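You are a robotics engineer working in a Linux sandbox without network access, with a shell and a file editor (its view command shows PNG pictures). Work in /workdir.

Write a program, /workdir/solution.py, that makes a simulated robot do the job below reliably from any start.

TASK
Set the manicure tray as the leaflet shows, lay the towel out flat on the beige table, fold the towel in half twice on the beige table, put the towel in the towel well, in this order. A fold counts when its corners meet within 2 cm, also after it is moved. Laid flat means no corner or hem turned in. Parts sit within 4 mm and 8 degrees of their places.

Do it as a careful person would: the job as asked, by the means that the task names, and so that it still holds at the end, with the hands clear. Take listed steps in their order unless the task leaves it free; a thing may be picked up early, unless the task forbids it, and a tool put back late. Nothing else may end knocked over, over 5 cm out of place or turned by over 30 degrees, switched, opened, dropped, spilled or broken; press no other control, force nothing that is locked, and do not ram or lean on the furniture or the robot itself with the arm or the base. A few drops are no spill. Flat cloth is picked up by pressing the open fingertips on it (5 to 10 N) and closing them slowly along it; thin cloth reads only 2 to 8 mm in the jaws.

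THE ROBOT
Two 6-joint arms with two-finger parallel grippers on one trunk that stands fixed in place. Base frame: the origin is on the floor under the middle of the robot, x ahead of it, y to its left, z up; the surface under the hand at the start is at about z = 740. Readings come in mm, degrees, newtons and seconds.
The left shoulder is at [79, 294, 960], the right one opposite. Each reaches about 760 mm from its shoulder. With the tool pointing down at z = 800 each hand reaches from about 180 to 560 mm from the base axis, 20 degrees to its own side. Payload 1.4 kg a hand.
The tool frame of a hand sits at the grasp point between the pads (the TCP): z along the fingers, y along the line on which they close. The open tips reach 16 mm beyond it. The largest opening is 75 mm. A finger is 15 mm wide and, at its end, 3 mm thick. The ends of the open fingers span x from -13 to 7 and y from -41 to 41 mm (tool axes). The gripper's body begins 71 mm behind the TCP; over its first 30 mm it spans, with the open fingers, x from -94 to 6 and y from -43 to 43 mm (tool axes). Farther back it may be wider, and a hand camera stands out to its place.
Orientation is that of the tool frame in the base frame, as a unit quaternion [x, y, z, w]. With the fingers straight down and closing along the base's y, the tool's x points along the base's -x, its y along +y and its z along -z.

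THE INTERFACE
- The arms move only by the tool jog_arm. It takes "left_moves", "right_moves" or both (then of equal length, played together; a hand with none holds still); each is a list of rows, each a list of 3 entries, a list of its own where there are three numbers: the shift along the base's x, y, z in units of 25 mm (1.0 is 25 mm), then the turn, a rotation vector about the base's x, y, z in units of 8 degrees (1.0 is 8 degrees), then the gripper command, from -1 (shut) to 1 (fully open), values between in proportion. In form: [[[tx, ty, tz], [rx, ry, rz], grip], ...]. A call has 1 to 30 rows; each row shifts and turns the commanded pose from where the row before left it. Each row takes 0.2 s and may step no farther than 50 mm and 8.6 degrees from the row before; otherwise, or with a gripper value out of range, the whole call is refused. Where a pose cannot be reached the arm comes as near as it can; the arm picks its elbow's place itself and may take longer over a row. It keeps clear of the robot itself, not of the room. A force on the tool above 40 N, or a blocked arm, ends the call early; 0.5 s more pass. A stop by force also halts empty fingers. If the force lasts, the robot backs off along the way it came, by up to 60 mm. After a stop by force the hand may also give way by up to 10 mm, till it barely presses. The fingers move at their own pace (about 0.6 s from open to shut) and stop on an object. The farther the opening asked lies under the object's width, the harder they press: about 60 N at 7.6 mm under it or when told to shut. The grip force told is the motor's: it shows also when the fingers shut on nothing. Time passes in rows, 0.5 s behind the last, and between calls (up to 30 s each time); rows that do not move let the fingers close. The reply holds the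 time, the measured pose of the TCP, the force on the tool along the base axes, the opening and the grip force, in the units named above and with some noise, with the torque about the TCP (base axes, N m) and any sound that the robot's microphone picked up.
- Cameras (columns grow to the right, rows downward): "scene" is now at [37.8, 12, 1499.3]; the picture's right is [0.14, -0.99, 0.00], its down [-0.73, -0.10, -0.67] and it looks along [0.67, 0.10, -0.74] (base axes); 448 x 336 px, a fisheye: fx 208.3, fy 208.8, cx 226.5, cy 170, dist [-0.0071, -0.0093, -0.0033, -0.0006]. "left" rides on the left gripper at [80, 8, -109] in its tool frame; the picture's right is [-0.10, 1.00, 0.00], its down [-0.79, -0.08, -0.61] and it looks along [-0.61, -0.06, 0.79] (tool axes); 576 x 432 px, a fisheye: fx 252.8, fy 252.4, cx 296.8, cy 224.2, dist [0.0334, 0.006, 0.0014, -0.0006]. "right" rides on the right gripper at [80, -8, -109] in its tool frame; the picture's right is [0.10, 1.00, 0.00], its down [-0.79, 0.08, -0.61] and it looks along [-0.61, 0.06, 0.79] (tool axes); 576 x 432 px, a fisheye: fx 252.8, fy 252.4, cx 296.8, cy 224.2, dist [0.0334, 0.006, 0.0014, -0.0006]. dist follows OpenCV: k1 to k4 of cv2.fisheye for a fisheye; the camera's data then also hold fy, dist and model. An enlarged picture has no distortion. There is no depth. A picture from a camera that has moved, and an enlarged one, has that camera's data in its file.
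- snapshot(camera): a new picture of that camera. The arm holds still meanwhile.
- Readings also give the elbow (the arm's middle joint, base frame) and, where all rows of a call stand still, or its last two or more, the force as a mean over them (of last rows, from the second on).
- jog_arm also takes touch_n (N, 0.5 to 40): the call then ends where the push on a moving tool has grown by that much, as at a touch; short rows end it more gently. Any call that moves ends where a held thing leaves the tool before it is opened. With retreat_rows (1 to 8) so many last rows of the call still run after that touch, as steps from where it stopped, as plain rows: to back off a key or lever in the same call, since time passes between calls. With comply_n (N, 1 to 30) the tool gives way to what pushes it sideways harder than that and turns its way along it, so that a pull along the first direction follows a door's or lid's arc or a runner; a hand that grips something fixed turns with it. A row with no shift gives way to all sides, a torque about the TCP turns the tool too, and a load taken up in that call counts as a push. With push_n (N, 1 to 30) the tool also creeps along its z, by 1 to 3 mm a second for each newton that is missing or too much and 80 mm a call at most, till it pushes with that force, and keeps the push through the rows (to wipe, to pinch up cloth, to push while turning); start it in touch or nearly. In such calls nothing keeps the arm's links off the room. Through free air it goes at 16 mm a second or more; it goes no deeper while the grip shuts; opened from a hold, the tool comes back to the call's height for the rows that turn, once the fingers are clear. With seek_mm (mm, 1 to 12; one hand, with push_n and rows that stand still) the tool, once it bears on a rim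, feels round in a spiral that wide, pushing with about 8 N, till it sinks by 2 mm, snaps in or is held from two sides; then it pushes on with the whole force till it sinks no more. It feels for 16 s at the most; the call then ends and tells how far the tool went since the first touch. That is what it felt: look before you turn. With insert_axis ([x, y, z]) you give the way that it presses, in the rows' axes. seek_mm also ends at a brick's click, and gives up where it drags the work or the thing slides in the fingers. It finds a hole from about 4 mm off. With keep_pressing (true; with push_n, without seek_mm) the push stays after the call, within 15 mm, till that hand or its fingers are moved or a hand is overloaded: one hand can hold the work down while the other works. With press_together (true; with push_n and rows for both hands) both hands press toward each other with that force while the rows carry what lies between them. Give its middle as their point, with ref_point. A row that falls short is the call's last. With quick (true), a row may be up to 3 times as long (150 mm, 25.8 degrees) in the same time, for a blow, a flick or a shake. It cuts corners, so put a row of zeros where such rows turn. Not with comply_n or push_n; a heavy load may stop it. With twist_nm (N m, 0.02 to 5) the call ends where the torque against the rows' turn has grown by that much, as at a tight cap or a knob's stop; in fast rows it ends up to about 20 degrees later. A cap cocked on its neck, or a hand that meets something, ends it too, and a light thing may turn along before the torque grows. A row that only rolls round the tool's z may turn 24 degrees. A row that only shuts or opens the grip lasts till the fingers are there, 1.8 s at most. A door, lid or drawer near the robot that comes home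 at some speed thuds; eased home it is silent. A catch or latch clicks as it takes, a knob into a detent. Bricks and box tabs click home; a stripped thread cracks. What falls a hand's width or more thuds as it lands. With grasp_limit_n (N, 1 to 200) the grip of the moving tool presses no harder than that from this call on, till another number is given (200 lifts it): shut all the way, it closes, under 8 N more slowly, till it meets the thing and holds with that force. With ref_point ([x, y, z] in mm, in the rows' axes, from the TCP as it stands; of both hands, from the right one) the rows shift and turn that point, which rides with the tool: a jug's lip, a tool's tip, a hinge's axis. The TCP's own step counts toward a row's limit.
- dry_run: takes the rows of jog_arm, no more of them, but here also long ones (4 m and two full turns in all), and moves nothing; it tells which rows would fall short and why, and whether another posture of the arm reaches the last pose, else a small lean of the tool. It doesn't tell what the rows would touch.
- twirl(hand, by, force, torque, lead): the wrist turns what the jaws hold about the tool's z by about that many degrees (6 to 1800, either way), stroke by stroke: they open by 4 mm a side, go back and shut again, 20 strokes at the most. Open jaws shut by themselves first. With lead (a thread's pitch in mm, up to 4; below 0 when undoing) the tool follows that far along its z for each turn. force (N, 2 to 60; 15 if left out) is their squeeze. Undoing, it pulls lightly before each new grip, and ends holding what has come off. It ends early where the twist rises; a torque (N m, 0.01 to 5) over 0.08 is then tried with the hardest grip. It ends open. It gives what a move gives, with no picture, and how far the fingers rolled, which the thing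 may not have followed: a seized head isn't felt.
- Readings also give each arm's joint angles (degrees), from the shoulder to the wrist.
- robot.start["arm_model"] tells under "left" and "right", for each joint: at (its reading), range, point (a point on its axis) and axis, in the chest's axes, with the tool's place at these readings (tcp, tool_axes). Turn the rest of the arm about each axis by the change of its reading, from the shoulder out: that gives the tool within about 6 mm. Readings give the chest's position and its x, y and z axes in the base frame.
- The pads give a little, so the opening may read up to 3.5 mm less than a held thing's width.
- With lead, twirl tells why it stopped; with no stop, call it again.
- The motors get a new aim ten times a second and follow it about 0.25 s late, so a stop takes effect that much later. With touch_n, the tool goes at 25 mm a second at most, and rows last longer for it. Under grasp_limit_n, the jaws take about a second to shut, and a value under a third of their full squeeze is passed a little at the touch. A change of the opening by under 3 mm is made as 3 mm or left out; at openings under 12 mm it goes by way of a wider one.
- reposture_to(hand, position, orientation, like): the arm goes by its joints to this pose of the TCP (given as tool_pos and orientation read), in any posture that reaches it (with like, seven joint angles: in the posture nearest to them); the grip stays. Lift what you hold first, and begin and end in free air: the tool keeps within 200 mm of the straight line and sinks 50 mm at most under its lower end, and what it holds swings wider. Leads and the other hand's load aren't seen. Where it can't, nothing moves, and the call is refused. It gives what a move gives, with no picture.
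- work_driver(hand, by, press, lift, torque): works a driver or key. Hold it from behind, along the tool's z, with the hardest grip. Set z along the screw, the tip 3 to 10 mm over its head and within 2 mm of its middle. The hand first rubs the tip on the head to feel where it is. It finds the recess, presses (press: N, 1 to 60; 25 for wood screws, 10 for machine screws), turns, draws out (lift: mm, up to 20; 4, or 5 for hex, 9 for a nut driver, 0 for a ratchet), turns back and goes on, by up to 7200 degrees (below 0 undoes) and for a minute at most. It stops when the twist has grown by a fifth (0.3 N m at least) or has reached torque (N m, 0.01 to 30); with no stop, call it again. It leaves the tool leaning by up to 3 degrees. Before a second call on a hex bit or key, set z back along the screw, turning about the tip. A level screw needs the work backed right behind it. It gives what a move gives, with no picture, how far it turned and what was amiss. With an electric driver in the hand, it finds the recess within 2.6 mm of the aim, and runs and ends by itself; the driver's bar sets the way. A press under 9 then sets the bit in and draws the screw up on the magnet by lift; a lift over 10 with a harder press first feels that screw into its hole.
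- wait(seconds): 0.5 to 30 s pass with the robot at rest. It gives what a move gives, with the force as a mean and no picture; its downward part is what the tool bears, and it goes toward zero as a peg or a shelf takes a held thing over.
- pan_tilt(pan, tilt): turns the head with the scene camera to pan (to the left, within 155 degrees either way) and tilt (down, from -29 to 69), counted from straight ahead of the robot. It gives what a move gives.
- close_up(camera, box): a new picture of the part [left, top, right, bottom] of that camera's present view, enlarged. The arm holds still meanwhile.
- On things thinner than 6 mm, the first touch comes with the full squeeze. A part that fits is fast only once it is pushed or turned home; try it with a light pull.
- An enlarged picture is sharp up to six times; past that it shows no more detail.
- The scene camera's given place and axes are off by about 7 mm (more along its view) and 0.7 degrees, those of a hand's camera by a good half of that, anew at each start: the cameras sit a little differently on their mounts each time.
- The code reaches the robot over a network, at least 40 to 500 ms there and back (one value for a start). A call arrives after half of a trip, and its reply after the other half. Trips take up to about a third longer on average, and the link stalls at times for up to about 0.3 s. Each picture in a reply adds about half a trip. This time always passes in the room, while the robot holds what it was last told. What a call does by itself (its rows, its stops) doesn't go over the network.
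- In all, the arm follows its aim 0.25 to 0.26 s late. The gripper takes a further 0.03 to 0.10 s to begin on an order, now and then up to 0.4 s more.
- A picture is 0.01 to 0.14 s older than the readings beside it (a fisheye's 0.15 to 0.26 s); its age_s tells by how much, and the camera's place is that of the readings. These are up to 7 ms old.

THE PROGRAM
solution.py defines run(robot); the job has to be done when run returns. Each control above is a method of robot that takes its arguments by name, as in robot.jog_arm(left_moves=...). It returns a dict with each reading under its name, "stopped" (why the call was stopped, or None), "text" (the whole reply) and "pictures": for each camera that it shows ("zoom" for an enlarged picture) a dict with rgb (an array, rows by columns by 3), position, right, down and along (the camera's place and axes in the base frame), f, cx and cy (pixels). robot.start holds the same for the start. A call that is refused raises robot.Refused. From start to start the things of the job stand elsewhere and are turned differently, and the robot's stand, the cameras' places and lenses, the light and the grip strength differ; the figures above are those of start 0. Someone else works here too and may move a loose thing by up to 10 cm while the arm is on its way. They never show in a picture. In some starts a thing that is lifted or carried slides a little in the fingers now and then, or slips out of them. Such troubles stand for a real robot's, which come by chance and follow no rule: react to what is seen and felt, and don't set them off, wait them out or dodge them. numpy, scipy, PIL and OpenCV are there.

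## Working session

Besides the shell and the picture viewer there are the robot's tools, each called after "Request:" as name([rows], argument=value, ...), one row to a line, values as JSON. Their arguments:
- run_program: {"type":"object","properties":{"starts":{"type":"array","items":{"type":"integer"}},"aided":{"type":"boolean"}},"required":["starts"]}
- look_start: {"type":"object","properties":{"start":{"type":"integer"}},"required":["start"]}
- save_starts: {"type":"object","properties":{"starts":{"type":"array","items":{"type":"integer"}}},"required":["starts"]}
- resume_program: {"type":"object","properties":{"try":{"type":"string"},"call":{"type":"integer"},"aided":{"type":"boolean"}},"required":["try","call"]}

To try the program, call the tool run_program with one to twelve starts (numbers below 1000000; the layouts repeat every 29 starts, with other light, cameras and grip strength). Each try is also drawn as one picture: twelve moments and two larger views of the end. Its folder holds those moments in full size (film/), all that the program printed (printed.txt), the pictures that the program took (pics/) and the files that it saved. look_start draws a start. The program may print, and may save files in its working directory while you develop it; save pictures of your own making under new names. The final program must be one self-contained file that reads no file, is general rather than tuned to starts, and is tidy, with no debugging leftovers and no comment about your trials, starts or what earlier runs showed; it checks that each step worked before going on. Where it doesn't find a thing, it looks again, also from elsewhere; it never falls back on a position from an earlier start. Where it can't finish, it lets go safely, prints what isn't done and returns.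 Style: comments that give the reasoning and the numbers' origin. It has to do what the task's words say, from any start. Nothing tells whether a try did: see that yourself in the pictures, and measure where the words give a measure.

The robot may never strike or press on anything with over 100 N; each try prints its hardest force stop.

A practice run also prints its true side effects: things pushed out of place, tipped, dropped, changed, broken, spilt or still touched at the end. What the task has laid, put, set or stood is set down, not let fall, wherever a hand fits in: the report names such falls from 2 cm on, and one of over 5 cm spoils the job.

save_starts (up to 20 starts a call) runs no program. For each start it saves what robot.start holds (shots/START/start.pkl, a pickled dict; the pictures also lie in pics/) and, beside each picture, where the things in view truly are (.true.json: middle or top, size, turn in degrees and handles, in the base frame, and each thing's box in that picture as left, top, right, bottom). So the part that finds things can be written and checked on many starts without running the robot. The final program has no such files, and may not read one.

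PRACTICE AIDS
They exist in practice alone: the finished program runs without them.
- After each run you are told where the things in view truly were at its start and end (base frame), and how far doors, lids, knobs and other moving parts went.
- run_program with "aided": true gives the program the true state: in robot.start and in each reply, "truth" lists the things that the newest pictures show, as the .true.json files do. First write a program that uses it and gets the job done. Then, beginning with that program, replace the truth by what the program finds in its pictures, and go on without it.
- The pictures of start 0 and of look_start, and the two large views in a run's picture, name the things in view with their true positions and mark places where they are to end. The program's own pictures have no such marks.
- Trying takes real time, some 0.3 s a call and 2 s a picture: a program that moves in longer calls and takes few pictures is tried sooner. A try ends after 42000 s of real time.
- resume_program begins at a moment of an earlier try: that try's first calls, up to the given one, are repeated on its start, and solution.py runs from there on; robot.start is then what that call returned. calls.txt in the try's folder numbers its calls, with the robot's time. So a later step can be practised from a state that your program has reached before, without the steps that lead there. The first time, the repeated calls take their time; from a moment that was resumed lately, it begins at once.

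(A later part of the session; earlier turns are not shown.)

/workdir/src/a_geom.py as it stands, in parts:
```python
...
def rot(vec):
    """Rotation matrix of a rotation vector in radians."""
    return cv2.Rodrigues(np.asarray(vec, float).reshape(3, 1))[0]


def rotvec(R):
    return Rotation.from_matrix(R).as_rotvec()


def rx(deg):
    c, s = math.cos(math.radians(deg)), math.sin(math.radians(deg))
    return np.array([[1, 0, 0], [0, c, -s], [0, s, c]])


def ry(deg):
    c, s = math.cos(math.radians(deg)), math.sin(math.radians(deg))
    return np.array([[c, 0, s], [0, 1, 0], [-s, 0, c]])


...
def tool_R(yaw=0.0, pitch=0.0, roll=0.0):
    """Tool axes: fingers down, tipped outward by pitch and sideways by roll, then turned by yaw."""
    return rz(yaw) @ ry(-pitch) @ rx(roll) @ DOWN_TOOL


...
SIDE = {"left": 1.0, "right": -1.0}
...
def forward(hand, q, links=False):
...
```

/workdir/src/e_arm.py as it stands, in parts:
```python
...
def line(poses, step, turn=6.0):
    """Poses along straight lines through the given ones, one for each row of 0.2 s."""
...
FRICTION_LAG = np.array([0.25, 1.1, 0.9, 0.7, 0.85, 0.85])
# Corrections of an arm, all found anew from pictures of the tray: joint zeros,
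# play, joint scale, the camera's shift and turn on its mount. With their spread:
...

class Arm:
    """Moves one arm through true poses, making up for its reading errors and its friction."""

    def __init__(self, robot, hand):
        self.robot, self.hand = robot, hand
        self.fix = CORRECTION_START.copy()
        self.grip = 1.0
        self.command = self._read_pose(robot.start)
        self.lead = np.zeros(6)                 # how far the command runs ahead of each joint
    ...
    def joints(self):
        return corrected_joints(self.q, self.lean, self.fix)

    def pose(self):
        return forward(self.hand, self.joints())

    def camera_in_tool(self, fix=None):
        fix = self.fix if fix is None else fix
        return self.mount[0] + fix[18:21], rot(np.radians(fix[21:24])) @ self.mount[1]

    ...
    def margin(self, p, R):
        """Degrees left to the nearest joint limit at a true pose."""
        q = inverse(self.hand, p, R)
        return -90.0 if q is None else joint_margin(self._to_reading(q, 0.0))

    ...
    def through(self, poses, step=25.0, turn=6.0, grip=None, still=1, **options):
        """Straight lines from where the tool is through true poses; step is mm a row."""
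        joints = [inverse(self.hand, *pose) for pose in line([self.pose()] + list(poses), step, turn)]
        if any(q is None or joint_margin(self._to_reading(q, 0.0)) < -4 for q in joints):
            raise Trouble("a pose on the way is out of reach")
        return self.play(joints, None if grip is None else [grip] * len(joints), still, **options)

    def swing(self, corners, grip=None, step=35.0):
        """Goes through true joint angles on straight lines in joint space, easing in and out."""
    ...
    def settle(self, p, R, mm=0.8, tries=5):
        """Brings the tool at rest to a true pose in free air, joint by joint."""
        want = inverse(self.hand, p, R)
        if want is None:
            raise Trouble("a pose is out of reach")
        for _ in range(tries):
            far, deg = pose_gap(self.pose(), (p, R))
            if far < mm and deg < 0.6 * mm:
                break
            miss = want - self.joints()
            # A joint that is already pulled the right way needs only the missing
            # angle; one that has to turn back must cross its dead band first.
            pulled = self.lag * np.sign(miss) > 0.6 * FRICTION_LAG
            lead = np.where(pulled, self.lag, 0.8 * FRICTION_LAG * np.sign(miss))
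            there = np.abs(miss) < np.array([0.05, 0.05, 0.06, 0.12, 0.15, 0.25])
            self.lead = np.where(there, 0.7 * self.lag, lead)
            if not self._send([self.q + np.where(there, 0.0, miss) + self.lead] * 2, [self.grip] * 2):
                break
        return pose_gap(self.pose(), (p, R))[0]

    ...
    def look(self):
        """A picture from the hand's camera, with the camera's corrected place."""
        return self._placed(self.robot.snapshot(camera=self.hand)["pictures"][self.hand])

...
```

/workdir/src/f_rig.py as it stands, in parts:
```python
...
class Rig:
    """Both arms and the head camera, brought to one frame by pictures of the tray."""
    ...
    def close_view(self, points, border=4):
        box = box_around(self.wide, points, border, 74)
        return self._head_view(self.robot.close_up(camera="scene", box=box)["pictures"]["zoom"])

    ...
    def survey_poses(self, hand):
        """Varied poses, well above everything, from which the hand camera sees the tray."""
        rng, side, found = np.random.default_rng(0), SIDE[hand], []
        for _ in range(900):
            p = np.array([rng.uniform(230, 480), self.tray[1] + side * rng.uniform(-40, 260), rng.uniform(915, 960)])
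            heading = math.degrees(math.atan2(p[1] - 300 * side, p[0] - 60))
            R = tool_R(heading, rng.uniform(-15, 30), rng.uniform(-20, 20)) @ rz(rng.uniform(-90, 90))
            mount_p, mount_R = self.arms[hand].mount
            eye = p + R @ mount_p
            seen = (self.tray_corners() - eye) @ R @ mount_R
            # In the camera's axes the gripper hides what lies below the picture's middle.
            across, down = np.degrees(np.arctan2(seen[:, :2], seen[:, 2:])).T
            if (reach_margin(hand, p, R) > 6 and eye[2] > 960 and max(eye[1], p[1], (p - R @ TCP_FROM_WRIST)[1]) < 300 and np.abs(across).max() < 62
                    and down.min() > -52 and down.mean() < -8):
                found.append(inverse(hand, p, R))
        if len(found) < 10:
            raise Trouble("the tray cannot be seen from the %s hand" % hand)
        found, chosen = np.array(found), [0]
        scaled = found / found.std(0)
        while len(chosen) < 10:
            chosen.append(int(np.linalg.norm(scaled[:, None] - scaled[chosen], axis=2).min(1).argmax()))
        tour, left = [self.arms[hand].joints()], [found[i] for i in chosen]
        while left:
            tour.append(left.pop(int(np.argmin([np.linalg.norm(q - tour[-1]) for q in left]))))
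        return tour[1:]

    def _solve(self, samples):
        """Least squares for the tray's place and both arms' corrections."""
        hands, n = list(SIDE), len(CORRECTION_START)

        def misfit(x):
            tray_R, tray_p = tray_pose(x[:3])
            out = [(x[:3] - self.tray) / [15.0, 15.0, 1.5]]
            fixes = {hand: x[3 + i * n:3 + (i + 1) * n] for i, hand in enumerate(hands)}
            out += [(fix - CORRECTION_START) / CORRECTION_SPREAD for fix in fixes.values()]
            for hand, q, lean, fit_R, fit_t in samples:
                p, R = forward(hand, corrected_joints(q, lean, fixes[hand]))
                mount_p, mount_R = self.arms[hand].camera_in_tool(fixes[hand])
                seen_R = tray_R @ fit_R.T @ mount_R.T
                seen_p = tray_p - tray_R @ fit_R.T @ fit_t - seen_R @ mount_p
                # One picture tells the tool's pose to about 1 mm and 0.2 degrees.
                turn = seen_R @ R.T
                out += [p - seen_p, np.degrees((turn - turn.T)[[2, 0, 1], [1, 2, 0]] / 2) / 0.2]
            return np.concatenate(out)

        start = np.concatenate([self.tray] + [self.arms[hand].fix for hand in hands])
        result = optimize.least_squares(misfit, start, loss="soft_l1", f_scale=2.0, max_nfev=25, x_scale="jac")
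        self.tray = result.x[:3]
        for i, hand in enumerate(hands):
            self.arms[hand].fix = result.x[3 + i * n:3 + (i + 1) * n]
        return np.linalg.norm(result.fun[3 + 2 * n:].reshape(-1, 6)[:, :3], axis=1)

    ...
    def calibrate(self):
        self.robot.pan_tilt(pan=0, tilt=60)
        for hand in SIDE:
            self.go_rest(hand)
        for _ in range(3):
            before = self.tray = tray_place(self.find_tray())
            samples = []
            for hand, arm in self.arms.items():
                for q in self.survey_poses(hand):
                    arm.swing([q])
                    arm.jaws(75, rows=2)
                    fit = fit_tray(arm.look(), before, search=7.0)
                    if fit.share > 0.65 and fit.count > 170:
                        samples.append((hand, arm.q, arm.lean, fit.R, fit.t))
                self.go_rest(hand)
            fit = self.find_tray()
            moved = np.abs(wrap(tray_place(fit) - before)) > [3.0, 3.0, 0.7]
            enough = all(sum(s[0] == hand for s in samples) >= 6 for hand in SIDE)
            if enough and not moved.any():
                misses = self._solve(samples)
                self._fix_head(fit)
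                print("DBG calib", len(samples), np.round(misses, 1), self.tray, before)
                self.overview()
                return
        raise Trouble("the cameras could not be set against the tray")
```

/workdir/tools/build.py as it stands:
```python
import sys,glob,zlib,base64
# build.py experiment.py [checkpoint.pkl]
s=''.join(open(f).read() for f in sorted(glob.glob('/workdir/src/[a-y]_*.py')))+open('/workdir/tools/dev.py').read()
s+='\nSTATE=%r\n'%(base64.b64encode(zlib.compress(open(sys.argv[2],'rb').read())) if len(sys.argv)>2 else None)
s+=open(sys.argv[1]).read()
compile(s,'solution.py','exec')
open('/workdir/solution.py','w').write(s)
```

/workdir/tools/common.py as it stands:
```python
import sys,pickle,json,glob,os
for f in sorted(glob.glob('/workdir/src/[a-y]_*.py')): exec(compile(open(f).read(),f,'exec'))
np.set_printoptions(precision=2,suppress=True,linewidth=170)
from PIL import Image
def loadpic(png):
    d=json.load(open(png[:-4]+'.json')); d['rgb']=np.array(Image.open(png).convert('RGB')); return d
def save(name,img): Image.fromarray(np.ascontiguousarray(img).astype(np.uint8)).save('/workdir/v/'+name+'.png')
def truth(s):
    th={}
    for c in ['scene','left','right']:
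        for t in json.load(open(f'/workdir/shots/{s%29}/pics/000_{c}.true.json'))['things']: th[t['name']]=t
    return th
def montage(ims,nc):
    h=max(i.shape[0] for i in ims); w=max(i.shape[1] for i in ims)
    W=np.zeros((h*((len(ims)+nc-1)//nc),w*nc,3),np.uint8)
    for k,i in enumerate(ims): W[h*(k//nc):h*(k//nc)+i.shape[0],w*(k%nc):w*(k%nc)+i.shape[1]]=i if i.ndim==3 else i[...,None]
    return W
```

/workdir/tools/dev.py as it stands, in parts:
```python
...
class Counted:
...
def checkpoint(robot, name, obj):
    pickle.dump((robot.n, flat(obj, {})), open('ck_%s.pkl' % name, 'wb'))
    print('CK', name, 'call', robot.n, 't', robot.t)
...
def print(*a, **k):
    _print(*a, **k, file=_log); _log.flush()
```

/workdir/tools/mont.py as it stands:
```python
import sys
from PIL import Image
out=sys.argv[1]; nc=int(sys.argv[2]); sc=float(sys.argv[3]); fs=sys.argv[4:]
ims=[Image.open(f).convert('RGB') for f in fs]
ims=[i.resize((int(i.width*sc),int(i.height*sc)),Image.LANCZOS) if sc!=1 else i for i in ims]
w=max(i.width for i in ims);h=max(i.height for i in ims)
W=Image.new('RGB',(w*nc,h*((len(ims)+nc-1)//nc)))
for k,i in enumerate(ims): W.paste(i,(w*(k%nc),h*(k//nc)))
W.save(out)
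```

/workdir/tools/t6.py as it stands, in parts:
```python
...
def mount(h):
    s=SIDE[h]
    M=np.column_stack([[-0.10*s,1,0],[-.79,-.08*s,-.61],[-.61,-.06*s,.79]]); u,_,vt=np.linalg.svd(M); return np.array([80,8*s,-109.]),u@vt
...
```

```bash
cd /workdir && cat tools/t11.py tools/t12.py exp6.py; cat v/all.txt | head -60; ls start0/pics runs/010_start0 runs/007_start4/pics | head -80
```

```text
exec(open('/workdir/tools/common.py').read())
exec(open('tools/t6.py').read().split('for s in (0,29,58)')[0].split('\n',1)[1])
def fk2(h,q,L,tilts):
    R=rot(np.radians([tilts[0],tilts[1],0]))@rz(q[0]); p=np.array([60,300*SIDE[h],960.])+L[:3]+R[:,0]*20
    R=R@rx(tilts[2])@ry(q[1]); p=p+R[:,2]*(264+L[3]); R=R@rx(tilts[3])@rz(tilts[4])@ry(q[2]); p=p+R@(FOREARM+[L[4],L[5],0]); R=R@rx(tilts[5])@ry(q[3]); p=p-R[:,2]*(74+L[6])
    R=R@rx(q[4])@rz(q[5])@DOWN_TOOL; return p+R@TCP_FROM_WRIST,R
for h in SIDE:
    D=[]
    for k,s in enumerate((0,29,58)):
      log=[e for e in pickle.load(open(f'v/log{s}.pkl','rb')) if e['h']==h]
      Q=[joints_of(h,e['r'][h+'_joint angles']) for e in log]; V=[View(e['pic']) for e in log]
      mp=np.mean([forward(h,q)[1].T@(v.p-forward(h,q)[0]) for v,q in zip(V,Q)],0); mR=Rotation.from_matrix([forward(h,q)[1].T@v.R for v,q in zip(V,Q)]).mean().as_matrix()
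      print(mp,end=' ')
      for v,e in zip(V,log):
        R=v.R@mR.T; q=inverse(h,v.p-R@mp,R); D.append((k,q,e,torques(h,q),np.clip((inverse(h,e['cp'],e['cR'])-q)/(.6*FRICTION_LAG),-1,1),mp,mR))
    print()
    groups={'grav':(6,2),'sgn':(6,.5),'len':(7,3),'tilt':(6,.5),'scale':(6,.02),'sin1':(12,1),'sin2':(12,.5)}
    for use in ([],['grav'],['sgn'],['len'],['tilt'],['scale'],['sin2'],['grav','len'],['grav','tilt'],['grav','sgn','scale'],['grav','sin1','sin2'],list(groups)):
        def res(x):
            g={k:np.zeros(n) for k,(n,_) in groups.items()}; i=33; pri=[x[:6]/3,x[6:12]/.3,x[12:30]/np.tile([4,4,4,.4,.4,.4],3),x[30:33]/.4]
            for k in use: n,sd=groups[k]; g[k]=x[i:i+n]; i+=n; pri.append(g[k]/sd)
            out=[]
            for k,q,e,tq,sg,mp,mR in D:
                r=np.radians(q); m=x[12+6*k:18+6*k]
                p,R=fk2(h,q+x[:6]+x[6:12]*sg+g['grav']*tq+g['sgn']*np.tanh(tq/.1)+g['scale']*(q-USUAL_JOINTS)+g['sin1'][:6]*np.sin(r)+g['sin1'][6:]*np.cos(r)+g['sin2'][:6]*np.sin(2*r)+g['sin2'][6:]*np.cos(2*r),g['len'],g['tilt'])
                pc=p+R@(mp+m[:3]); Rc=R@rot(np.radians(m[3:]))@mR
                W=rz(x[32]); pc=W@(pc-[425,16,0])+[425+x[30],16+x[31],0]; Rc=W@Rc
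                kk=np.array([0,0,135.]); M=Rc@e['Rc'].T; out.append(np.r_[pc+Rc@kk-e['pc']-e['Rc']@kk,5*np.degrees((M-M.T)[[2,0,1],[1,2,0]]/2)])
            res.g=g
            return np.r_[np.ravel(out),np.concatenate(pri)]
        o=optimize.least_squares(res,np.zeros(33+sum(groups[k][0] for k in use)),max_nfev=6); r=o.fun[:6*len(D)].reshape(-1,6); res(o.x)
        print(h,use,'mm',r[:,:3].std(0),'deg',r[:,3:].std(0)/5, res.g[use[-1]] if 0<len(use)<3 else '', o.x[:12] if not use else '')
exec(open('/workdir/tools/common.py').read())
def feats(q):
    r=np.radians(q); ph=r[1]+r[2]+r[3]
    return np.array([r[0],math.sin(r[1]),math.cos(r[1]+r[2]),math.sin(ph),math.sin(r[4])*math.cos(ph),math.sin(ph)*math.sin(r[5])+math.cos(ph)*math.cos(r[5])*math.sin(r[4])])
for h in SIDE:
    D=[]
    for k,s in enumerate((0,29,58)):
      log=[e for e in pickle.load(open(f'v/log{s}.pkl','rb')) if e['h']==h]
      Q=[joints_of(h,e['r'][h+'_joint angles']) for e in log]; V=[View(e['pic']) for e in log]
      mp=np.mean([forward(h,q)[1].T@(v.p-forward(h,q)[0]) for v,q in zip(V,Q)],0); mR=Rotation.from_matrix([forward(h,q)[1].T@v.R for v,q in zip(V,Q)]).mean().as_matrix()
      for v,e in zip(V,log):
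        R=v.R@mR.T; q=inverse(h,v.p-R@mp,R); D.append((k,q,e,feats(q),np.clip((inverse(h,e['cp'],e['cR'])-q)/(.6*FRICTION_LAG),-1,1),mp,mR))
    B=np.array([60,300*SIDE[h],900.])
    def res(x):
        out=[]
        for k,q,e,tq,sg,mp,mR in D:
            m=x[23+6*k:29+6*k]
            p,R=forward(h,q+x[:6]+x[6:12]*sg+x[12:18]*tq); T=rot(np.radians([x[21],x[22],0])); p=T@(p-B)+B+x[18:21]; R=T@R
            pc=p+R@(mp+m[:3]); Rc=R@rot(np.radians(m[3:]))@mR
            kk=np.array([0,0,135.]); M=Rc@e['Rc'].T; out.append(np.r_[pc+Rc@kk-e['pc']-e['Rc']@kk,5*np.degrees((M-M.T)[[2,0,1],[1,2,0]]/2)])
        return np.r_[np.ravel(out),.5*x/np.r_[[3]*6,[.3]*6,[1]*6,5,5,5,1,1,np.tile([4,4,4,.4,.4,.4],3)]]
    o=optimize.least_squares(res,np.zeros(41),max_nfev=8); r=o.fun[:6*len(D)].reshape(-1,6); x=o.x
    print(h,'mm',r[:,:3].std(0),'deg',r[:,3:].std(0)/5,'\n',x[:6],x[6:12],x[12:18],x[18:23],'\n',x[23:])
def run(robot):
    robot=Counted(robot); rig=Rig(robot); t0=time.time()
    rig.calibrate(); print('time',time.time()-t0, robot.truth['manicure tray'])
    for h,a in rig.arms.items(): print(h,np.round(a.fix,2).tolist())
    print(rig.head_fix[0],np.degrees(rotvec(rig.head_fix[1])))
    checkpoint(robot,'cal',rig)
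    a=rig.arms['right']; out=[]
    robot.pan_tilt(pan=-20,tilt=35)
    for r,g in ((0,75),(90,75),(-90,75),(0,0),(0,40)):
        a.swing([inverse('right',np.array([480,-200,1250.]),tool_R(0,125)@rz(r))]); a.jaws(g,rows=4)
        v=rig.overview(); p,R=a.pose()
        out.append((a.joints(),rig.close_view(p+np.array([[x,y,z] for x in (-100,110) for y in (-90,90) for z in (30,-260)])@R.T).__dict__))
    pickle.dump(out,open('grip.pkl','wb'))
--- 0
   beige table {top: [627, -390, 740], size: [1830, 825], yaw: -90}
   cleanser bottle {centre: [430, -504, 782], size: [30, 30, 84], yaw: 74, tilt: 0, foot_top_z: [740, 824]}
   cuticle cream jar {centre: [244, -225, 766], size: [42, 42, 44], yaw: -176, tilt: 17, foot_top_z: [739, 794]}
   cuticle pusher {centre: [375, -295, 806], size: [12, 12, 112], yaw: -90, tilt: 0, foot_top_z: [750, 862]}
   dappen pot {centre: [470, -406, 758], size: [31, 29, 36], yaw: 161, tilt: 0, foot_top_z: [740, 776]}
   hand lotion bottle {centre: [605, -326, 768], size: [36, 36, 99], yaw: -117, tilt: 76, foot_top_z: [733, 804]}
   manicure board {centre: [410, -255, 754], size: [140, 300, 28], yaw: -90, tilt: 0, foot_top_z: [740, 768]}
   manicure tray {centre: [425, 16, 752], size: [230, 310, 24], yaw: -89, tilt: 0, foot_top_z: [740, 764]}
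   salon file {centre: [522, -215, 805], size: [16, 4, 110], yaw: -90, tilt: 3, foot_top_z: [750, 860]}
   shine block {centre: [542, -382, 782], size: [25, 25, 85], yaw: 152, tilt: 0, foot_top_z: [740, 825]}
   soaking cup {centre: [308, -430, 761], size: [49, 47, 42], yaw: -95, tilt: 0, foot_top_z: [740, 782]}
   towel {centre: [410, 228, 764], top_z: 810, own_corners: [[500, 294, 744], [417, 238, 743], [254, 177, 750], [454, 303, 762]], lies_open: 0.28}
   towel well {top: [363, 15, 746], size: [218, 174], yaw: -89}
--- 1
   beige table {top: [627, -440, 740], size: [1830, 825], yaw: -90}
   cleanser bottle {centre: [348, -471, 782], size: [30, 30, 84], yaw: -127, tilt: 0, foot_top_z: [740, 824]}
   cuticle cream jar {centre: [515, -491, 762], size: [42, 42, 44], yaw: 22, tilt: 0, foot_top_z: [740, 784]}
   cuticle pusher {centre: [379, -332, 806], size: [12, 12, 112], yaw: -88, tilt: 0, foot_top_z: [750, 862]}
   dappen pot {centre: [458, -296, 766], size: [31, 29, 36], yaw: -3, tilt: 0, foot_top_z: [748, 784]}
   hand lotion bottle {centre: [468, -427, 758], size: [36, 36, 99], yaw: 4, tilt: 90, foot_top_z: [737, 778]}
   manicure board {centre: [413, -290, 754], size: [140, 300, 28], yaw: -88, tilt: 0, foot_top_z: [740, 768]}
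   manicure tray {centre: [385, -49, 752], size: [230, 310, 24], yaw: -91, tilt: 0, foot_top_z: [740, 764]}
   salon file {centre: [524, -246, 805], size: [16, 4, 110], yaw: -88, tilt: 2, foot_top_z: [750, 860]}
   shine block {centre: [304, -408, 782], size: [25, 25, 85], yaw: -79, tilt: 0, foot_top_z: [740, 825]}
   soaking cup {centre: [529, -316, 769], size: [49, 47, 42], yaw: 127, tilt: 0, foot_top_z: [748, 790]}
   towel {centre: [475, 195, 764], top_z: 808, own_corners: [[572, 256, 744], [485, 208, 743], [319, 156, 749], [517, 267, 763]], lies_open: 0.25}
   towel well {top: [324, -47, 746], size: [218, 174], yaw: -91}
--- 2
   beige table {top: [577, -490, 740], size: [1830, 825], yaw: -90}
   cleanser bottle {centre: [382, -529, 782], size: [30, 30, 84], yaw: 90, tilt: 0, foot_top_z: [740, 824]}
   cuticle cream jar {centre: [536, -460, 762], size: [42, 42, 44], yaw: -140, tilt: 0, foot_top_z: [740, 784]}
   cuticle pusher {centre: [319, -385, 806], size: [12, 12, 112], yaw: -89, tilt: 0, foot_top_z: [750, 862]}
   dappen pot {centre: [444, -489, 758], size: [31, 29, 36], yaw: -60, tilt: 0, foot_top_z: [740, 776]}
   hand lotion bottle {centre: [490, -350, 797], size: [36, 36, 99], yaw: 58, tilt: 0, foot_top_z: [748, 847]}
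   manicure board {centre: [354, -344, 754], size: [140, 300, 28], yaw: -89, tilt: 0, foot_top_z: [740, 768]}
   manicure tray {centre: [395, -58, 752], size: [230, 310, 24], yaw: -5, tilt: 0, foot_top_z: [740, 764]}
   salon file {centre: [466, -303, 805], size: [16, 4, 110], yaw: -89, tilt: 2, foot_top_z: [750, 860]}
   shine block {centre: [285, -410, 790], size: [25, 25, 85], yaw: -176, tilt: 0, foot_top_z: [748, 833]}
   soaking cup {centre: [197, -516, 761], size: [49, 47, 42], yaw: 81, tilt: 0, foot_top_z: [740, 782]}
   towel {centre: [360, 171, 764], top_z: 811, own_corners: [[473, 206, 745], [372, 177, 743], [197, 188, 755], [425, 215, 757]], lies_open: 0.28}
   towel well {top: [390, -120, 746], size: [218, 174], yaw: -5}
--- 3
   beige table {top: [677, -440, 740], size: [1830, 825], yaw: -90}
   cleanser bottle {centre: [356, -348, 790], size: [30, 30, 84], yaw: -85, tilt: 0, foot_top_z: [748, 832]}
   cuticle cream jar {centre: [588, -424, 762], size: [42, 42, 44], yaw: 129, tilt: 0, foot_top_z: [740, 784]}
   cuticle pusher {centre: [425, -345, 806], size: [12, 12, 112], yaw: -90, tilt: 0, foot_top_z: [750, 862]}
   dappen pot {centre: [270, -370, 754], size: [31, 29, 36], yaw: 82, tilt: 89, foot_top_z: [735, 774]}
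   hand lotion bottle {centre: [423, -278, 797], size: [36, 36, 99], yaw: 151, tilt: 0, foot_top_z: [748, 847]}
   manicure board {centre: [460, -305, 754], size: [140, 300, 28], yaw: -90, tilt: 0, foot_top_z: [740, 768]}
   manicure tray {centre: [488, -43, 752], size: [230, 310, 24], yaw: -84, tilt: 0, foot_top_z: [740, 764]}
   salon file {centre: [573, -265, 805], size: [16, 4, 110], yaw: -90, tilt: 2, foot_top_z: [750, 860]}
   shine block {centre: [517, -322, 790], size: [25, 25, 85], yaw: -95, tilt: 0, foot_top_z: [748, 833]}
   soaking cup {centre: [524, -560, 761], size: [49, 47, 42], yaw: -2, tilt: 0, foot_top_z: [740, 782]}
   towel {centre: [472, 150, 766], top_z: 814, own_corners: [[540, 233, 743], [466, 158, 743], [331, 70, 764], [493, 233, 763]], lies_open: 0.26}
   towel well {top: [427, -49, 746], size: [218, 174], yaw: -84}
--- 4
   beige table {top: [627, -390, 740], size: [1830, 825], yaw: -90}
   cleanser bottle {centre: [594, -242, 782], size: [30, 30, 84], yaw: 164, tilt: 0, foot_top_z: [740, 824]}
   cuticle cream jar {centre: [233, -214, 762], size: [42, 42, 44], yaw: 139, tilt: 0, foot_top_z: [740, 784]}
runs/007_start4/pics:
000_left.json
000_left.png
000_right.json
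000_right.png
000_scene.json
000_scene.png
005_scene.json
005_scene.png
006_zoom.json
006_zoom.png
007_zoom.json
007_zoom.png
008_zoom.json
008_zoom.png
009_zoom.json
009_zoom.png
010_zoom.json
010_zoom.png
014_right.json
014_right.png
015_zoom.json
015_zoom.png
016_zoom.json
016_zoom.png
017_zoom.json
017_zoom.png
018_zoom.json
018_zoom.png
019_zoom.json
019_zoom.png
020_zoom.json
020_zoom.png
021_zoom.json
021_zoom.png
022_zoom.json
022_zoom.png
024_right.json
024_right.png
025_zoom.json
025_zoom.png
026_zoom.json
026_zoom.png
027_zoom.json
027_zoom.png
028_zoom.json
028_zoom.png
029_zoom.json
029_zoom.png
030_zoom.json
030_zoom.png
032_zoom.json
032_zoom.png
037_left.json
037_left.png
038_zoom.json
038_zoom.png
039_zoom.json
039_zoom.png
040_zoom.json
040_zoom.png
043_left.json
043_left.png
044_zoom.json
044_zoom.png

runs/010_start0:
calls.txt
ck_cal.pkl
film
film.png
grip.pkl
log.txt
pics
printed.txt
solution.py

start0/pics:
000_left.json
000_left.png
```

View /workdir/start0/pics/000_scene.png

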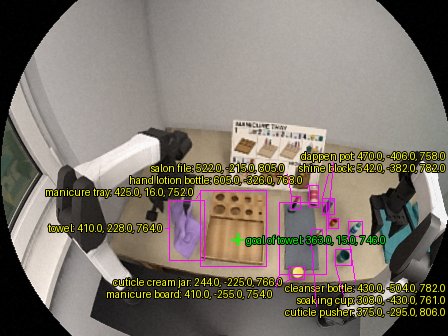

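```bash
cd /workdir && python - <<'EOF'
import re
s=open('src/e_arm.py').read()
old=s[s.index('# Corrections of an arm'):s.index('class Arm:')]
new='''# Corrections of an arm, all found anew from pictures of the tray: six joint zeros, their
# play and their sag (degrees), the shift (mm) and lean (degrees) of the arm's foot, and the
# shift and turn of the camera on its mount. Their usual values, and their spread:
CORRECTION_START = np.r_[np.zeros(6), -0.16, -0.08, -0.03, -0.02, -0.12, -0.08,
                         -0.2, 0.0, 0.35, -0.83, -0.65, 0.0, 0.0, 0.0, 0.0, 0.0, -1.1, np.zeros(6)]
CORRECTION_SPREAD = np.r_[[3.0] * 6, [0.06] * 6, [0.3] * 6, [6.0] * 3, [0.5] * 2, [3.5] * 3, [0.35] * 3]


def corrected_joints(q, lean, fix):
    """True joint angles from those read: each joint sags in step with the weight's lever on it."""
    r = np.radians(q)
    pitch = r[1] + r[2] + r[3]
    lever = np.array([r[0], math.sin(r[1]), math.cos(r[1] + r[2]), math.sin(pitch), math.sin(r[4]) * math.cos(pitch),
                      math.sin(pitch) * math.sin(r[5]) + math.cos(pitch) * math.cos(r[5]) * math.sin(r[4])])
    return q + fix[:6] + fix[6:12] * lean + fix[12:18] * lever


def footing(hand, fix):
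    """Turn and shift that take the arm's own frame to the frame of the table."""
    foot, R = np.array([60.0, 300.0 * SIDE[hand], 900.0]), rx(fix[21]) @ ry(fix[22])
    return R, foot + fix[18:21] - R @ foot


'''
s=s.replace(old,new)
s=s.replace('''    def pose(self):
        return forward(self.hand, self.joints())
''','''    def forward(self, q):
        R, t = footing(self.hand, self.fix)
        p, axes = forward(self.hand, q)
        return R @ p + t, R @ axes

    def inverse(self, p, axes):
        R, t = footing(self.hand, self.fix)
        return inverse(self.hand, R.T @ (p - t), R.T @ axes)

    def pose(self):
        return self.forward(self.joints())
''')
s=s.replace("fix[18:21], rot(np.radians(fix[21:24]))","fix[23:26], rot(np.radians(fix[26:29]))")
s=s.replace('''        q = inverse(self.hand, p, R)
        return -90.0''','''        q = self.inverse(p, R)
        return -90.0''')
s=s.replace("[inverse(self.hand, *pose) for pose in line([self.pose()]","[self.inverse(*pose) for pose in line([self.pose()]")
s=s.replace("want = inverse(self.hand, p, R)","want = self.inverse(p, R)")
open('src/e_arm.py','w').write(s)
s=open('src/f_rig.py').read()
s=s.replace('''                p, R = forward(hand, corrected_joints(q, lean, fixes[hand]))
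''','''                p, R = forward(hand, corrected_joints(q, lean, fixes[hand]))
                foot_R, foot_t = feet[hand]
                p, R = foot_R @ p + foot_t, foot_R @ R
''')
s=s.replace('''            out += [(fix - CORR''','''            feet = {hand: footing(hand, fixes[hand]) for hand in hands}
            out += [(fix - CORR''')
s=s.replace('''to about 1 mm and 0.2 degrees.''','''to about 0.6 mm and 0.12 degrees.''').replace("out += [p - seen_p, np.degrees((turn - turn.T)[[2, 0, 1], [1, 2, 0]] / 2) / 0.2]","out += [(p - seen_p) / 0.6, np.degrees((turn - turn.T)[[2, 0, 1], [1, 2, 0]] / 2) / 0.12]")
s=s.replace("return np.linalg.norm(result.fun[3 + 2 * n:]","return 0.6 * np.linalg.norm(result.fun[3 + 2 * n:]")
s=s.replace("len(found) < 10","len(found) < 12").replace("len(chosen) < 10","len(chosen) < 12")
s=s.replace("                misses = self._solve(samples)\n","                misses = self._solve(samples)\n                self.samples = samples\n")
open('src/f_rig.py','w').write(s)
EOF
cat > exp7.py <<'EOF'
def run(robot):
    robot=Counted(robot); rig=Rig(robot); t0=time.time()
    rig.calibrate(); print('time',time.time()-t0, robot.truth['manicure tray'])
    for h,a in rig.arms.items(): print(h,np.round(a.fix,2).tolist())
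    print(rig.head_fix[0],np.degrees(rotvec(rig.head_fix[1])))
    checkpoint(robot,'cal',rig)
    print(robot.truth['towel'])
    c=np.array(robot.truth['towel']['centre'],float)
    rig.close_view(c+np.array([[-200,-200,0],[200,200,0]]))
    a=rig.arms['left']
    a.swing([a.inverse(np.array([c[0]-60,min(c[1],280),940.]),tool_R(0,0))]); a.look()
    print(robot.truth['towel'])
EOF
python tools/build.py exp7.py
```

```text
(no output)
```

Request:
run_program(starts=[0,4,19], aided=true)

```text
start 0: the program ran to its end; ended at 125 s after 85 calls; force stops 0; side effects: none; picture: runs/011_start0/film.png
truly, at the start (base frame, mm): manicure tray middle [425.0, 16.0, 752.0], turned -89.0 degrees; hand lotion bottle middle [605.0, -326.0, 768.0], turned -117.0 degrees; cleanser bottle middle [430.0, -504.0, 782.0], turned 74.0 degrees; shine block middle [542.0, -382.0, 782.0], turned 152.0 degrees; salon file middle [522.0, -215.0, 805.0], turned -90.0 degrees; soaking cup middle [308.0, -430.0, 761.0], turned -95.0 degrees; cuticle cream jar middle [244.0, -225.0, 766.0], turned -176.0 degrees; dappen pot middle [470.0, -406.0, 758.0], turned 161.0 degrees; cuticle pusher middle [375.0, -295.0, 806.0], turned -90.0 degrees; towel middle [410.0, 228.0, 764.0], its own corners [[500.0, 294.0, 744.0], [417.0, 238.0, 743.0], [254.0, 177.0, 750.0], [454.0, 303.0, 762.0]], 28% lying open; beige table top [627.0, -390.0, 740.0], turned -90.0 degrees; towel well top [363.0, 15.0, 746.0], turned -89.0 degrees; manicure board middle [410.0, -255.0, 754.0], turned -90.0 degrees
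truly, at the end (base frame, mm): manicure tray middle [425.0, 16.0, 752.0], turned -89.0 degrees; hand lotion bottle middle [605.0, -326.0, 768.0], turned -117.0 degrees; cleanser bottle middle [430.0, -504.0, 782.0], turned 74.0 degrees; shine block middle [542.0, -382.0, 782.0], turned 152.0 degrees; salon file middle [522.0, -215.0, 805.0], turned -90.0 degrees; soaking cup middle [308.0, -430.0, 761.0], turned -95.0 degrees; cuticle cream jar middle [244.0, -225.0, 766.0], turned -176.0 degrees; dappen pot middle [470.0, -406.0, 758.0], turned 161.0 degrees; cuticle pusher middle [375.0, -295.0, 806.0], turned -90.0 degrees; towel middle [410.0, 228.0, 764.0], its own corners [[500.0, 294.0, 744.0], [417.0, 238.0, 743.0], [254.0, 177.0, 750.0], [454.0, 303.0, 762.0]], 28% lying open; beige table top [627.0, -390.0, 740.0], turned -90.0 degrees; towel well top [363.0, 15.0, 746.0], turned -89.0 degrees

start 4: the program ran to its end; ended at 128 s after 85 calls; force stops 0; side effects: none; picture: runs/011_start4/film.png
truly, at the start (base frame, mm): manicure tray middle [420.0, 2.0, 752.0], turned 10.0 degrees; hand lotion bottle middle [451.0, -221.0, 797.0], turned -139.0 degrees; cleanser bottle middle [594.0, -242.0, 782.0], turned 164.0 degrees; shine block middle [661.0, -406.0, 782.0], turned 22.0 degrees; salon file middle [523.0, -215.0, 805.0], turned -90.0 degrees; soaking cup middle [275.0, -407.0, 761.0], turned 89.0 degrees; cuticle cream jar middle [233.0, -214.0, 762.0], turned 139.0 degrees; dappen pot middle [445.0, -460.0, 758.0], turned -32.0 degrees; cuticle pusher middle [375.0, -295.0, 806.0], turned -90.0 degrees; towel middle [439.0, 218.0, 766.0], its own corners [[526.0, 285.0, 743.0], [445.0, 223.0, 743.0], [290.0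, 164.0, 743.0], [474.0, 290.0, 749.0]], 25% lying open; beige table top [627.0, -390.0, 740.0], turned -90.0 degrees; towel well top [431.0, -59.0, 746.0], turned 10.0 degrees; manicure board middle [410.0, -255.0, 754.0], turned -90.0 degrees
truly, at the end (base frame, mm): manicure tray middle [420.0, 2.0, 752.0], turned 10.0 degrees; hand lotion bottle middle [451.0, -221.0, 797.0], turned -139.0 degrees; cleanser bottle middle [594.0, -242.0, 782.0], turned 164.0 degrees; shine block middle [661.0, -406.0, 782.0], turned 22.0 degrees; salon file middle [523.0, -215.0, 805.0], turned -90.0 degrees; soaking cup middle [275.0, -407.0, 761.0], turned 89.0 degrees; cuticle cream jar middle [233.0, -214.0, 762.0], turned 139.0 degrees; dappen pot middle [445.0, -460.0, 758.0], turned -32.0 degrees; cuticle pusher middle [375.0, -295.0, 806.0], turned -90.0 degrees; towel middle [439.0, 218.0, 766.0], its own corners [[526.0, 285.0, 743.0], [445.0, 223.0, 743.0], [290.0, 164.0, 743.0], [474.0, 290.0, 749.0]], 25% lying open; beige table top [627.0, -390.0, 740.0], turned -90.0 degrees; towel well top [431.0, -59.0, 746.0], turned 10.0 degrees

start 19: the program ran to its end; ended at 170 s after 85 calls; force stops 0; side effects: none; picture: runs/011_start19/film.png
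truly, at the start (base frame, mm): manicure tray middle [430.0, -27.0, 752.0], turned -97.0 degrees; hand lotion bottle middle [353.0, -473.0, 789.0], turned -71.0 degrees; cleanser bottle middle [503.0, -442.0, 782.0], turned 173.0 degrees; shine block middle [339.0, -259.0, 790.0], turned 156.0 degrees; salon file middle [523.0, -215.0, 805.0], turned -90.0 degrees; soaking cup middle [265.0, -266.0, 769.0], turned -77.0 degrees; cuticle cream jar middle [468.0, -218.0, 770.0], turned -88.0 degrees; dappen pot middle [557.0, -302.0, 766.0], turned -144.0 degrees; cuticle pusher middle [375.0, -295.0, 806.0], turned -90.0 degrees; towel middle [460.0, 303.0, 762.0], its own corners [[560.0, 357.0, 744.0], [469.0, 311.0, 743.0], [300.0, 265.0, 758.0], [513.0, 375.0, 754.0]], 29% lying open; beige table top [627.0, -390.0, 740.0], turned -90.0 degrees; towel well top [368.0, -19.0, 746.0], turned -97.0 degrees; manicure board middle [410.0, -255.0, 754.0], turned -90.0 degrees
truly, at the end (base frame, mm): manicure tray middle [430.0, -27.0, 752.0], turned -97.0 degrees; hand lotion bottle middle [353.0, -473.0, 789.0], turned -71.0 degrees; cleanser bottle middle [503.0, -442.0, 782.0], turned 173.0 degrees; shine block middle [339.0, -259.0, 790.0], turned 156.0 degrees; salon file middle [523.0, -215.0, 805.0], turned -90.0 degrees; soaking cup middle [265.0, -266.0, 769.0], turned -77.0 degrees; cuticle cream jar middle [468.0, -218.0, 770.0], turned -88.0 degrees; dappen pot middle [557.0, -302.0, 766.0], turned -144.0 degrees; cuticle pusher middle [375.0, -295.0, 806.0], turned -90.0 degrees; towel middle [460.0, 303.0, 762.0], its own corners [[560.0, 357.0, 744.0], [469.0, 311.0, 743.0], [300.0, 265.0, 758.0], [513.0, 375.0, 754.0]], 29% lying open; beige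 table top [627.0, -390.0, 740.0], turned -90.0 degrees; towel well top [368.0, -19.0, 746.0], turned -97.0 degrees
```

```bash
cd /workdir; for s in 0 4 19; do cut -c1-420 runs/011_start$s/log.txt; done; ls runs/011_start0/pics | tail -8; python tools/mont.py m 3 1 runs/011_start{0,4,19}/pics/083_zoom.png runs/011_start{0,4,19}/pics/085_left.png
```

```text
DBG calib 24 [1.5 0.5 1.1 0.7 0.9 1.2 1.1 0.5 0.2 0.5 1.1 0.3 0.4 0.4 0.5 0.8 0.2 0.6 0.4 1.1 1.3 1.3 0.3 0.5] [424.    9.9 -90.2] [425.   28.2 -89. ]
time 113.82714366912842 {'name': 'manicure tray', 'centre': [425.0, 16.0, 752.0], 'size': [230.0, 310.0, 24.0], 'yaw': -89.0, 'tilt': 0, 'foot_top_z': [740.0, 764.0]}
left [-1.13, 0.71, -0.77, -1.47, -0.04, 2.91, -0.19, -0.05, -0.01, -0.01, -0.11, -0.0, -0.11, 0.25, 0.4, -0.93, -0.48, -0.05, -3.81, 3.46, -1.14, 0.23, -1.04, -1.03, -2.77, -2.83, -0.29, 0.09, 0.02]
right [-0.46, 0.98, -0.51, 2.38, -1.58, -1.4, -0.16, -0.1, -0.04, -0.01, -0.12, -0.07, -0.08, 0.19, 0.39, -0.98, -0.2, 0.05, 4.0, -0.82, -4.12, 0.04, -1.15, 3.72, 2.12, 1.89, -0.09, -0.01, -0.03]
[ 5.6  4.8 -5.3] [0.4 0.9 0.9]
CK cal call 82 t 118.2
{'name': 'towel', 'centre': [410.0, 228.0, 764.0], 'corners': [[269.0, 170.0, 749.0], [489.0, 209.0, 785.0], [500.0, 294.0, 744.0], [254.0, 177.0, 750.0]], 'top_z': 810.0, 'own_corners': [[500.0, 294.0, 744.0], [417.0, 238.0, 743.0], [254.0, 177.0, 750.0], [454.0, 303.0, 762.0]], 'lies_open': 0.28}
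{'name': 'towel', 'centre': [410.0, 228.0, 764.0], 'corners': [[269.0, 170.0, 749.0], [489.0, 209.0, 785.0], [500.0, 294.0, 744.0], [254.0, 177.0, 750.0]], 'top_z': 810.0, 'own_corners': [[500.0, 294.0, 744.0], [417.0, 238.0, 743.0], [254.0, 177.0, 750.0], [454.0, 303.0, 762.0]], 'lies_open': 0.28}
DBG calib 24 [1.8 1.4 1.1 1.1 0.9 0.7 1.5 0.7 1.8 0.9 0.7 1.  0.6 1.  1.3 0.5 0.3 0.3 0.4 1.1 1.3 0.6 2.  1.5] [412.7   0.8   9.9] [429.5  -6.   10.5]
time 120.7497546672821 {'name': 'manicure tray', 'centre': [420.0, 2.0, 752.0], 'size': [230.0, 310.0, 24.0], 'yaw': 10.0, 'tilt': 0, 'foot_top_z': [740.0, 764.0]}
left [0.06, 0.5, -0.33, 1.65, -0.5, -1.77, -0.21, -0.08, -0.0, -0.05, -0.14, -0.09, 0.04, 0.42, 0.28, -0.75, -0.45, -0.04, 1.05, -1.32, -2.13, -0.04, -0.73, 0.05, 1.9, 1.71, -0.26, -0.3, -0.02]
right [0.18, 0.03, -0.43, 2.39, -0.97, 1.86, -0.16, -0.05, -0.03, -0.03, -0.1, -0.08, -0.19, 0.31, 0.2, -0.95, -0.5, -0.05, 1.31, 0.26, -3.71, -0.03, -0.43, 5.74, -0.87, 0.21, -0.14, 0.01, -0.01]
[-1.9  5.6 -1.9] [-0.8 -0.3  0.8]
CK cal call 82 t 120.8
{'name': 'towel', 'centre': [439.0, 218.0, 766.0], 'corners': [[290.0, 164.0, 743.0], [516.0, 201.0, 773.0], [526.0, 285.0, 743.0], [300.0, 195.0, 743.0]], 'top_z': 813.0, 'own_corners': [[526.0, 285.0, 743.0], [445.0, 223.0, 743.0], [290.0, 164.0, 743.0], [474.0, 290.0, 749.0]], 'lies_open': 0.25}
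{'name': 'towel', 'centre': [439.0, 218.0, 766.0], 'corners': [[290.0, 164.0, 743.0], [516.0, 201.0, 773.0], [526.0, 285.0, 743.0], [300.0, 195.0, 743.0]], 'top_z': 813.0, 'own_corners': [[526.0, 285.0, 743.0], [445.0, 223.0, 743.0], [290.0, 164.0, 743.0], [474.0, 290.0, 749.0]], 'lies_open': 0.25}
DBG calib 24 [0.5 1.2 0.5 1.2 0.6 0.4 0.7 0.3 0.7 0.4 0.6 0.7 1.6 2.9 1.6 0.8 1.3 0.9 1.2 0.4 0.3 2.6 1.1 1.7] [428.7 -24.7 -96.9] [434.  -22.5 -97. ]
time 139.198983669281 {'name': 'manicure tray', 'centre': [430.0, -27.0, 752.0], 'size': [230.0, 310.0, 24.0], 'yaw': -97.0, 'tilt': 0, 'foot_top_z': [740.0, 764.0]}
left [0.37, 1.01, 0.04, 0.39, -0.11, -1.49, -0.2, -0.09, -0.01, -0.03, -0.09, -0.08, -0.09, 0.17, 0.26, -0.43, -0.6, 0.05, 0.97, -1.12, 1.02, -0.17, -0.92, 6.73, -0.57, -1.76, -0.17, -0.49, 0.04]
right [1.11, 0.84, 0.03, -1.09, -2.4, 1.79, -0.11, -0.07, -0.03, -0.12, -0.12, -0.08, -0.15, 0.23, 0.45, -0.96, -0.33, 0.14, -0.12, 1.47, 0.98, 0.07, -1.17, -3.59, 3.62, 5.28, -0.13, -0.81, -0.09]
[ 5.6  1.7 -0.7] [-0.3 -0.2  0.1]
CK cal call 82 t 159.4
{'name': 'towel', 'centre': [460.0, 303.0, 762.0], 'corners': [[327.0, 245.0, 753.0], [534.0, 274.0, 771.0], [560.0, 357.0, 744.0], [307.0, 276.0, 749.0]], 'top_z': 808.0, 'own_corners': [[560.0, 357.0, 744.0], [469.0, 311.0, 743.0], [300.0, 265.0, 758.0], [513.0, 375.0, 754.0]], 'lies_open': 0.29}
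{'name': 'towel', 'centre': [460.0, 303.0, 762.0], 'corners': [[327.0, 245.0, 753.0], [534.0, 274.0, 771.0], [560.0, 357.0, 744.0], [307.0, 276.0, 749.0]], 'top_z': 808.0, 'own_corners': [[560.0, 357.0, 744.0], [469.0, 311.0, 743.0], [300.0, 265.0, 758.0], [513.0, 375.0, 754.0]], 'lies_open': 0.29}
097_zoom.json
097_zoom.png
098_scene.json
098_scene.png
099_zoom.json
099_zoom.png
101_left.json
101_left.pngTraceback (most recent call last):
  File "/workdir/tools/mont.py", line 4, in <module>
    ims=[Image.open(f).convert('RGB') for f in fs]
         ~~~~~~~~~~^^^
    fp = builtins.open(filename, "rb")
FileNotFoundError: [Errno 2] No such file or directory: 'runs/011_start0/pics/083_zoom.png'
```

```bash
cd /workdir && python tools/mont.py m 3 1 runs/011_start{0,4,19}/pics/099_zoom.png runs/011_start{0,4,19}/pics/101_left.png; ls v/m.png
```

```text
Traceback (most recent call last):
  File "/workdir/tools/mont.py", line 4, in <module>
    ims=[Image.open(f).convert('RGB') for f in fs]
         ~~~~~~~~~~^^^
FileNotFoundError: [Errno 2] No such file or directory: 'runs/011_start4/pics/099_zoom.png'
ls: cannot access 'v/m.png': No such file or directory
```

View /workdir/v/m.png

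```text
The path /workdir/v/m.png does not exist. Please provide a valid path.
```

```bash
cd /workdir && python tools/mont.py m 3 1 $(for s in 0 4 19; do ls runs/011_start$s/pics/*zoom.png | tail -1; done) $(for s in 0 4 19; do ls runs/011_start$s/pics/*left.png | tail -1; done); ls v/m.png
```

```text
Traceback (most recent call last):
KeyError: ''

The above exception was the direct cause of the following exception:

Traceback (most recent call last):
  File "/workdir/tools/mont.py", line 9, in <module>
    W.save(out)
    ~~~~~~^^^^^
ValueError: unknown file extension: 
ls: cannot access 'v/m.png': No such file or directory
```

View /workdir/v/m.png

```text
The path /workdir/v/m.png does not exist. Please provide a valid path.
```

```bash
cd /workdir && python tools/mont.py v/m.png 3 1 $(for s in 0 4 19; do ls runs/011_start$s/pics/*zoom.png | tail -1; done) $(for s in 0 4 19; do ls runs/011_start$s/pics/*left.png | tail -1; done); ls v/m.png
```

```text
v/m.png
```

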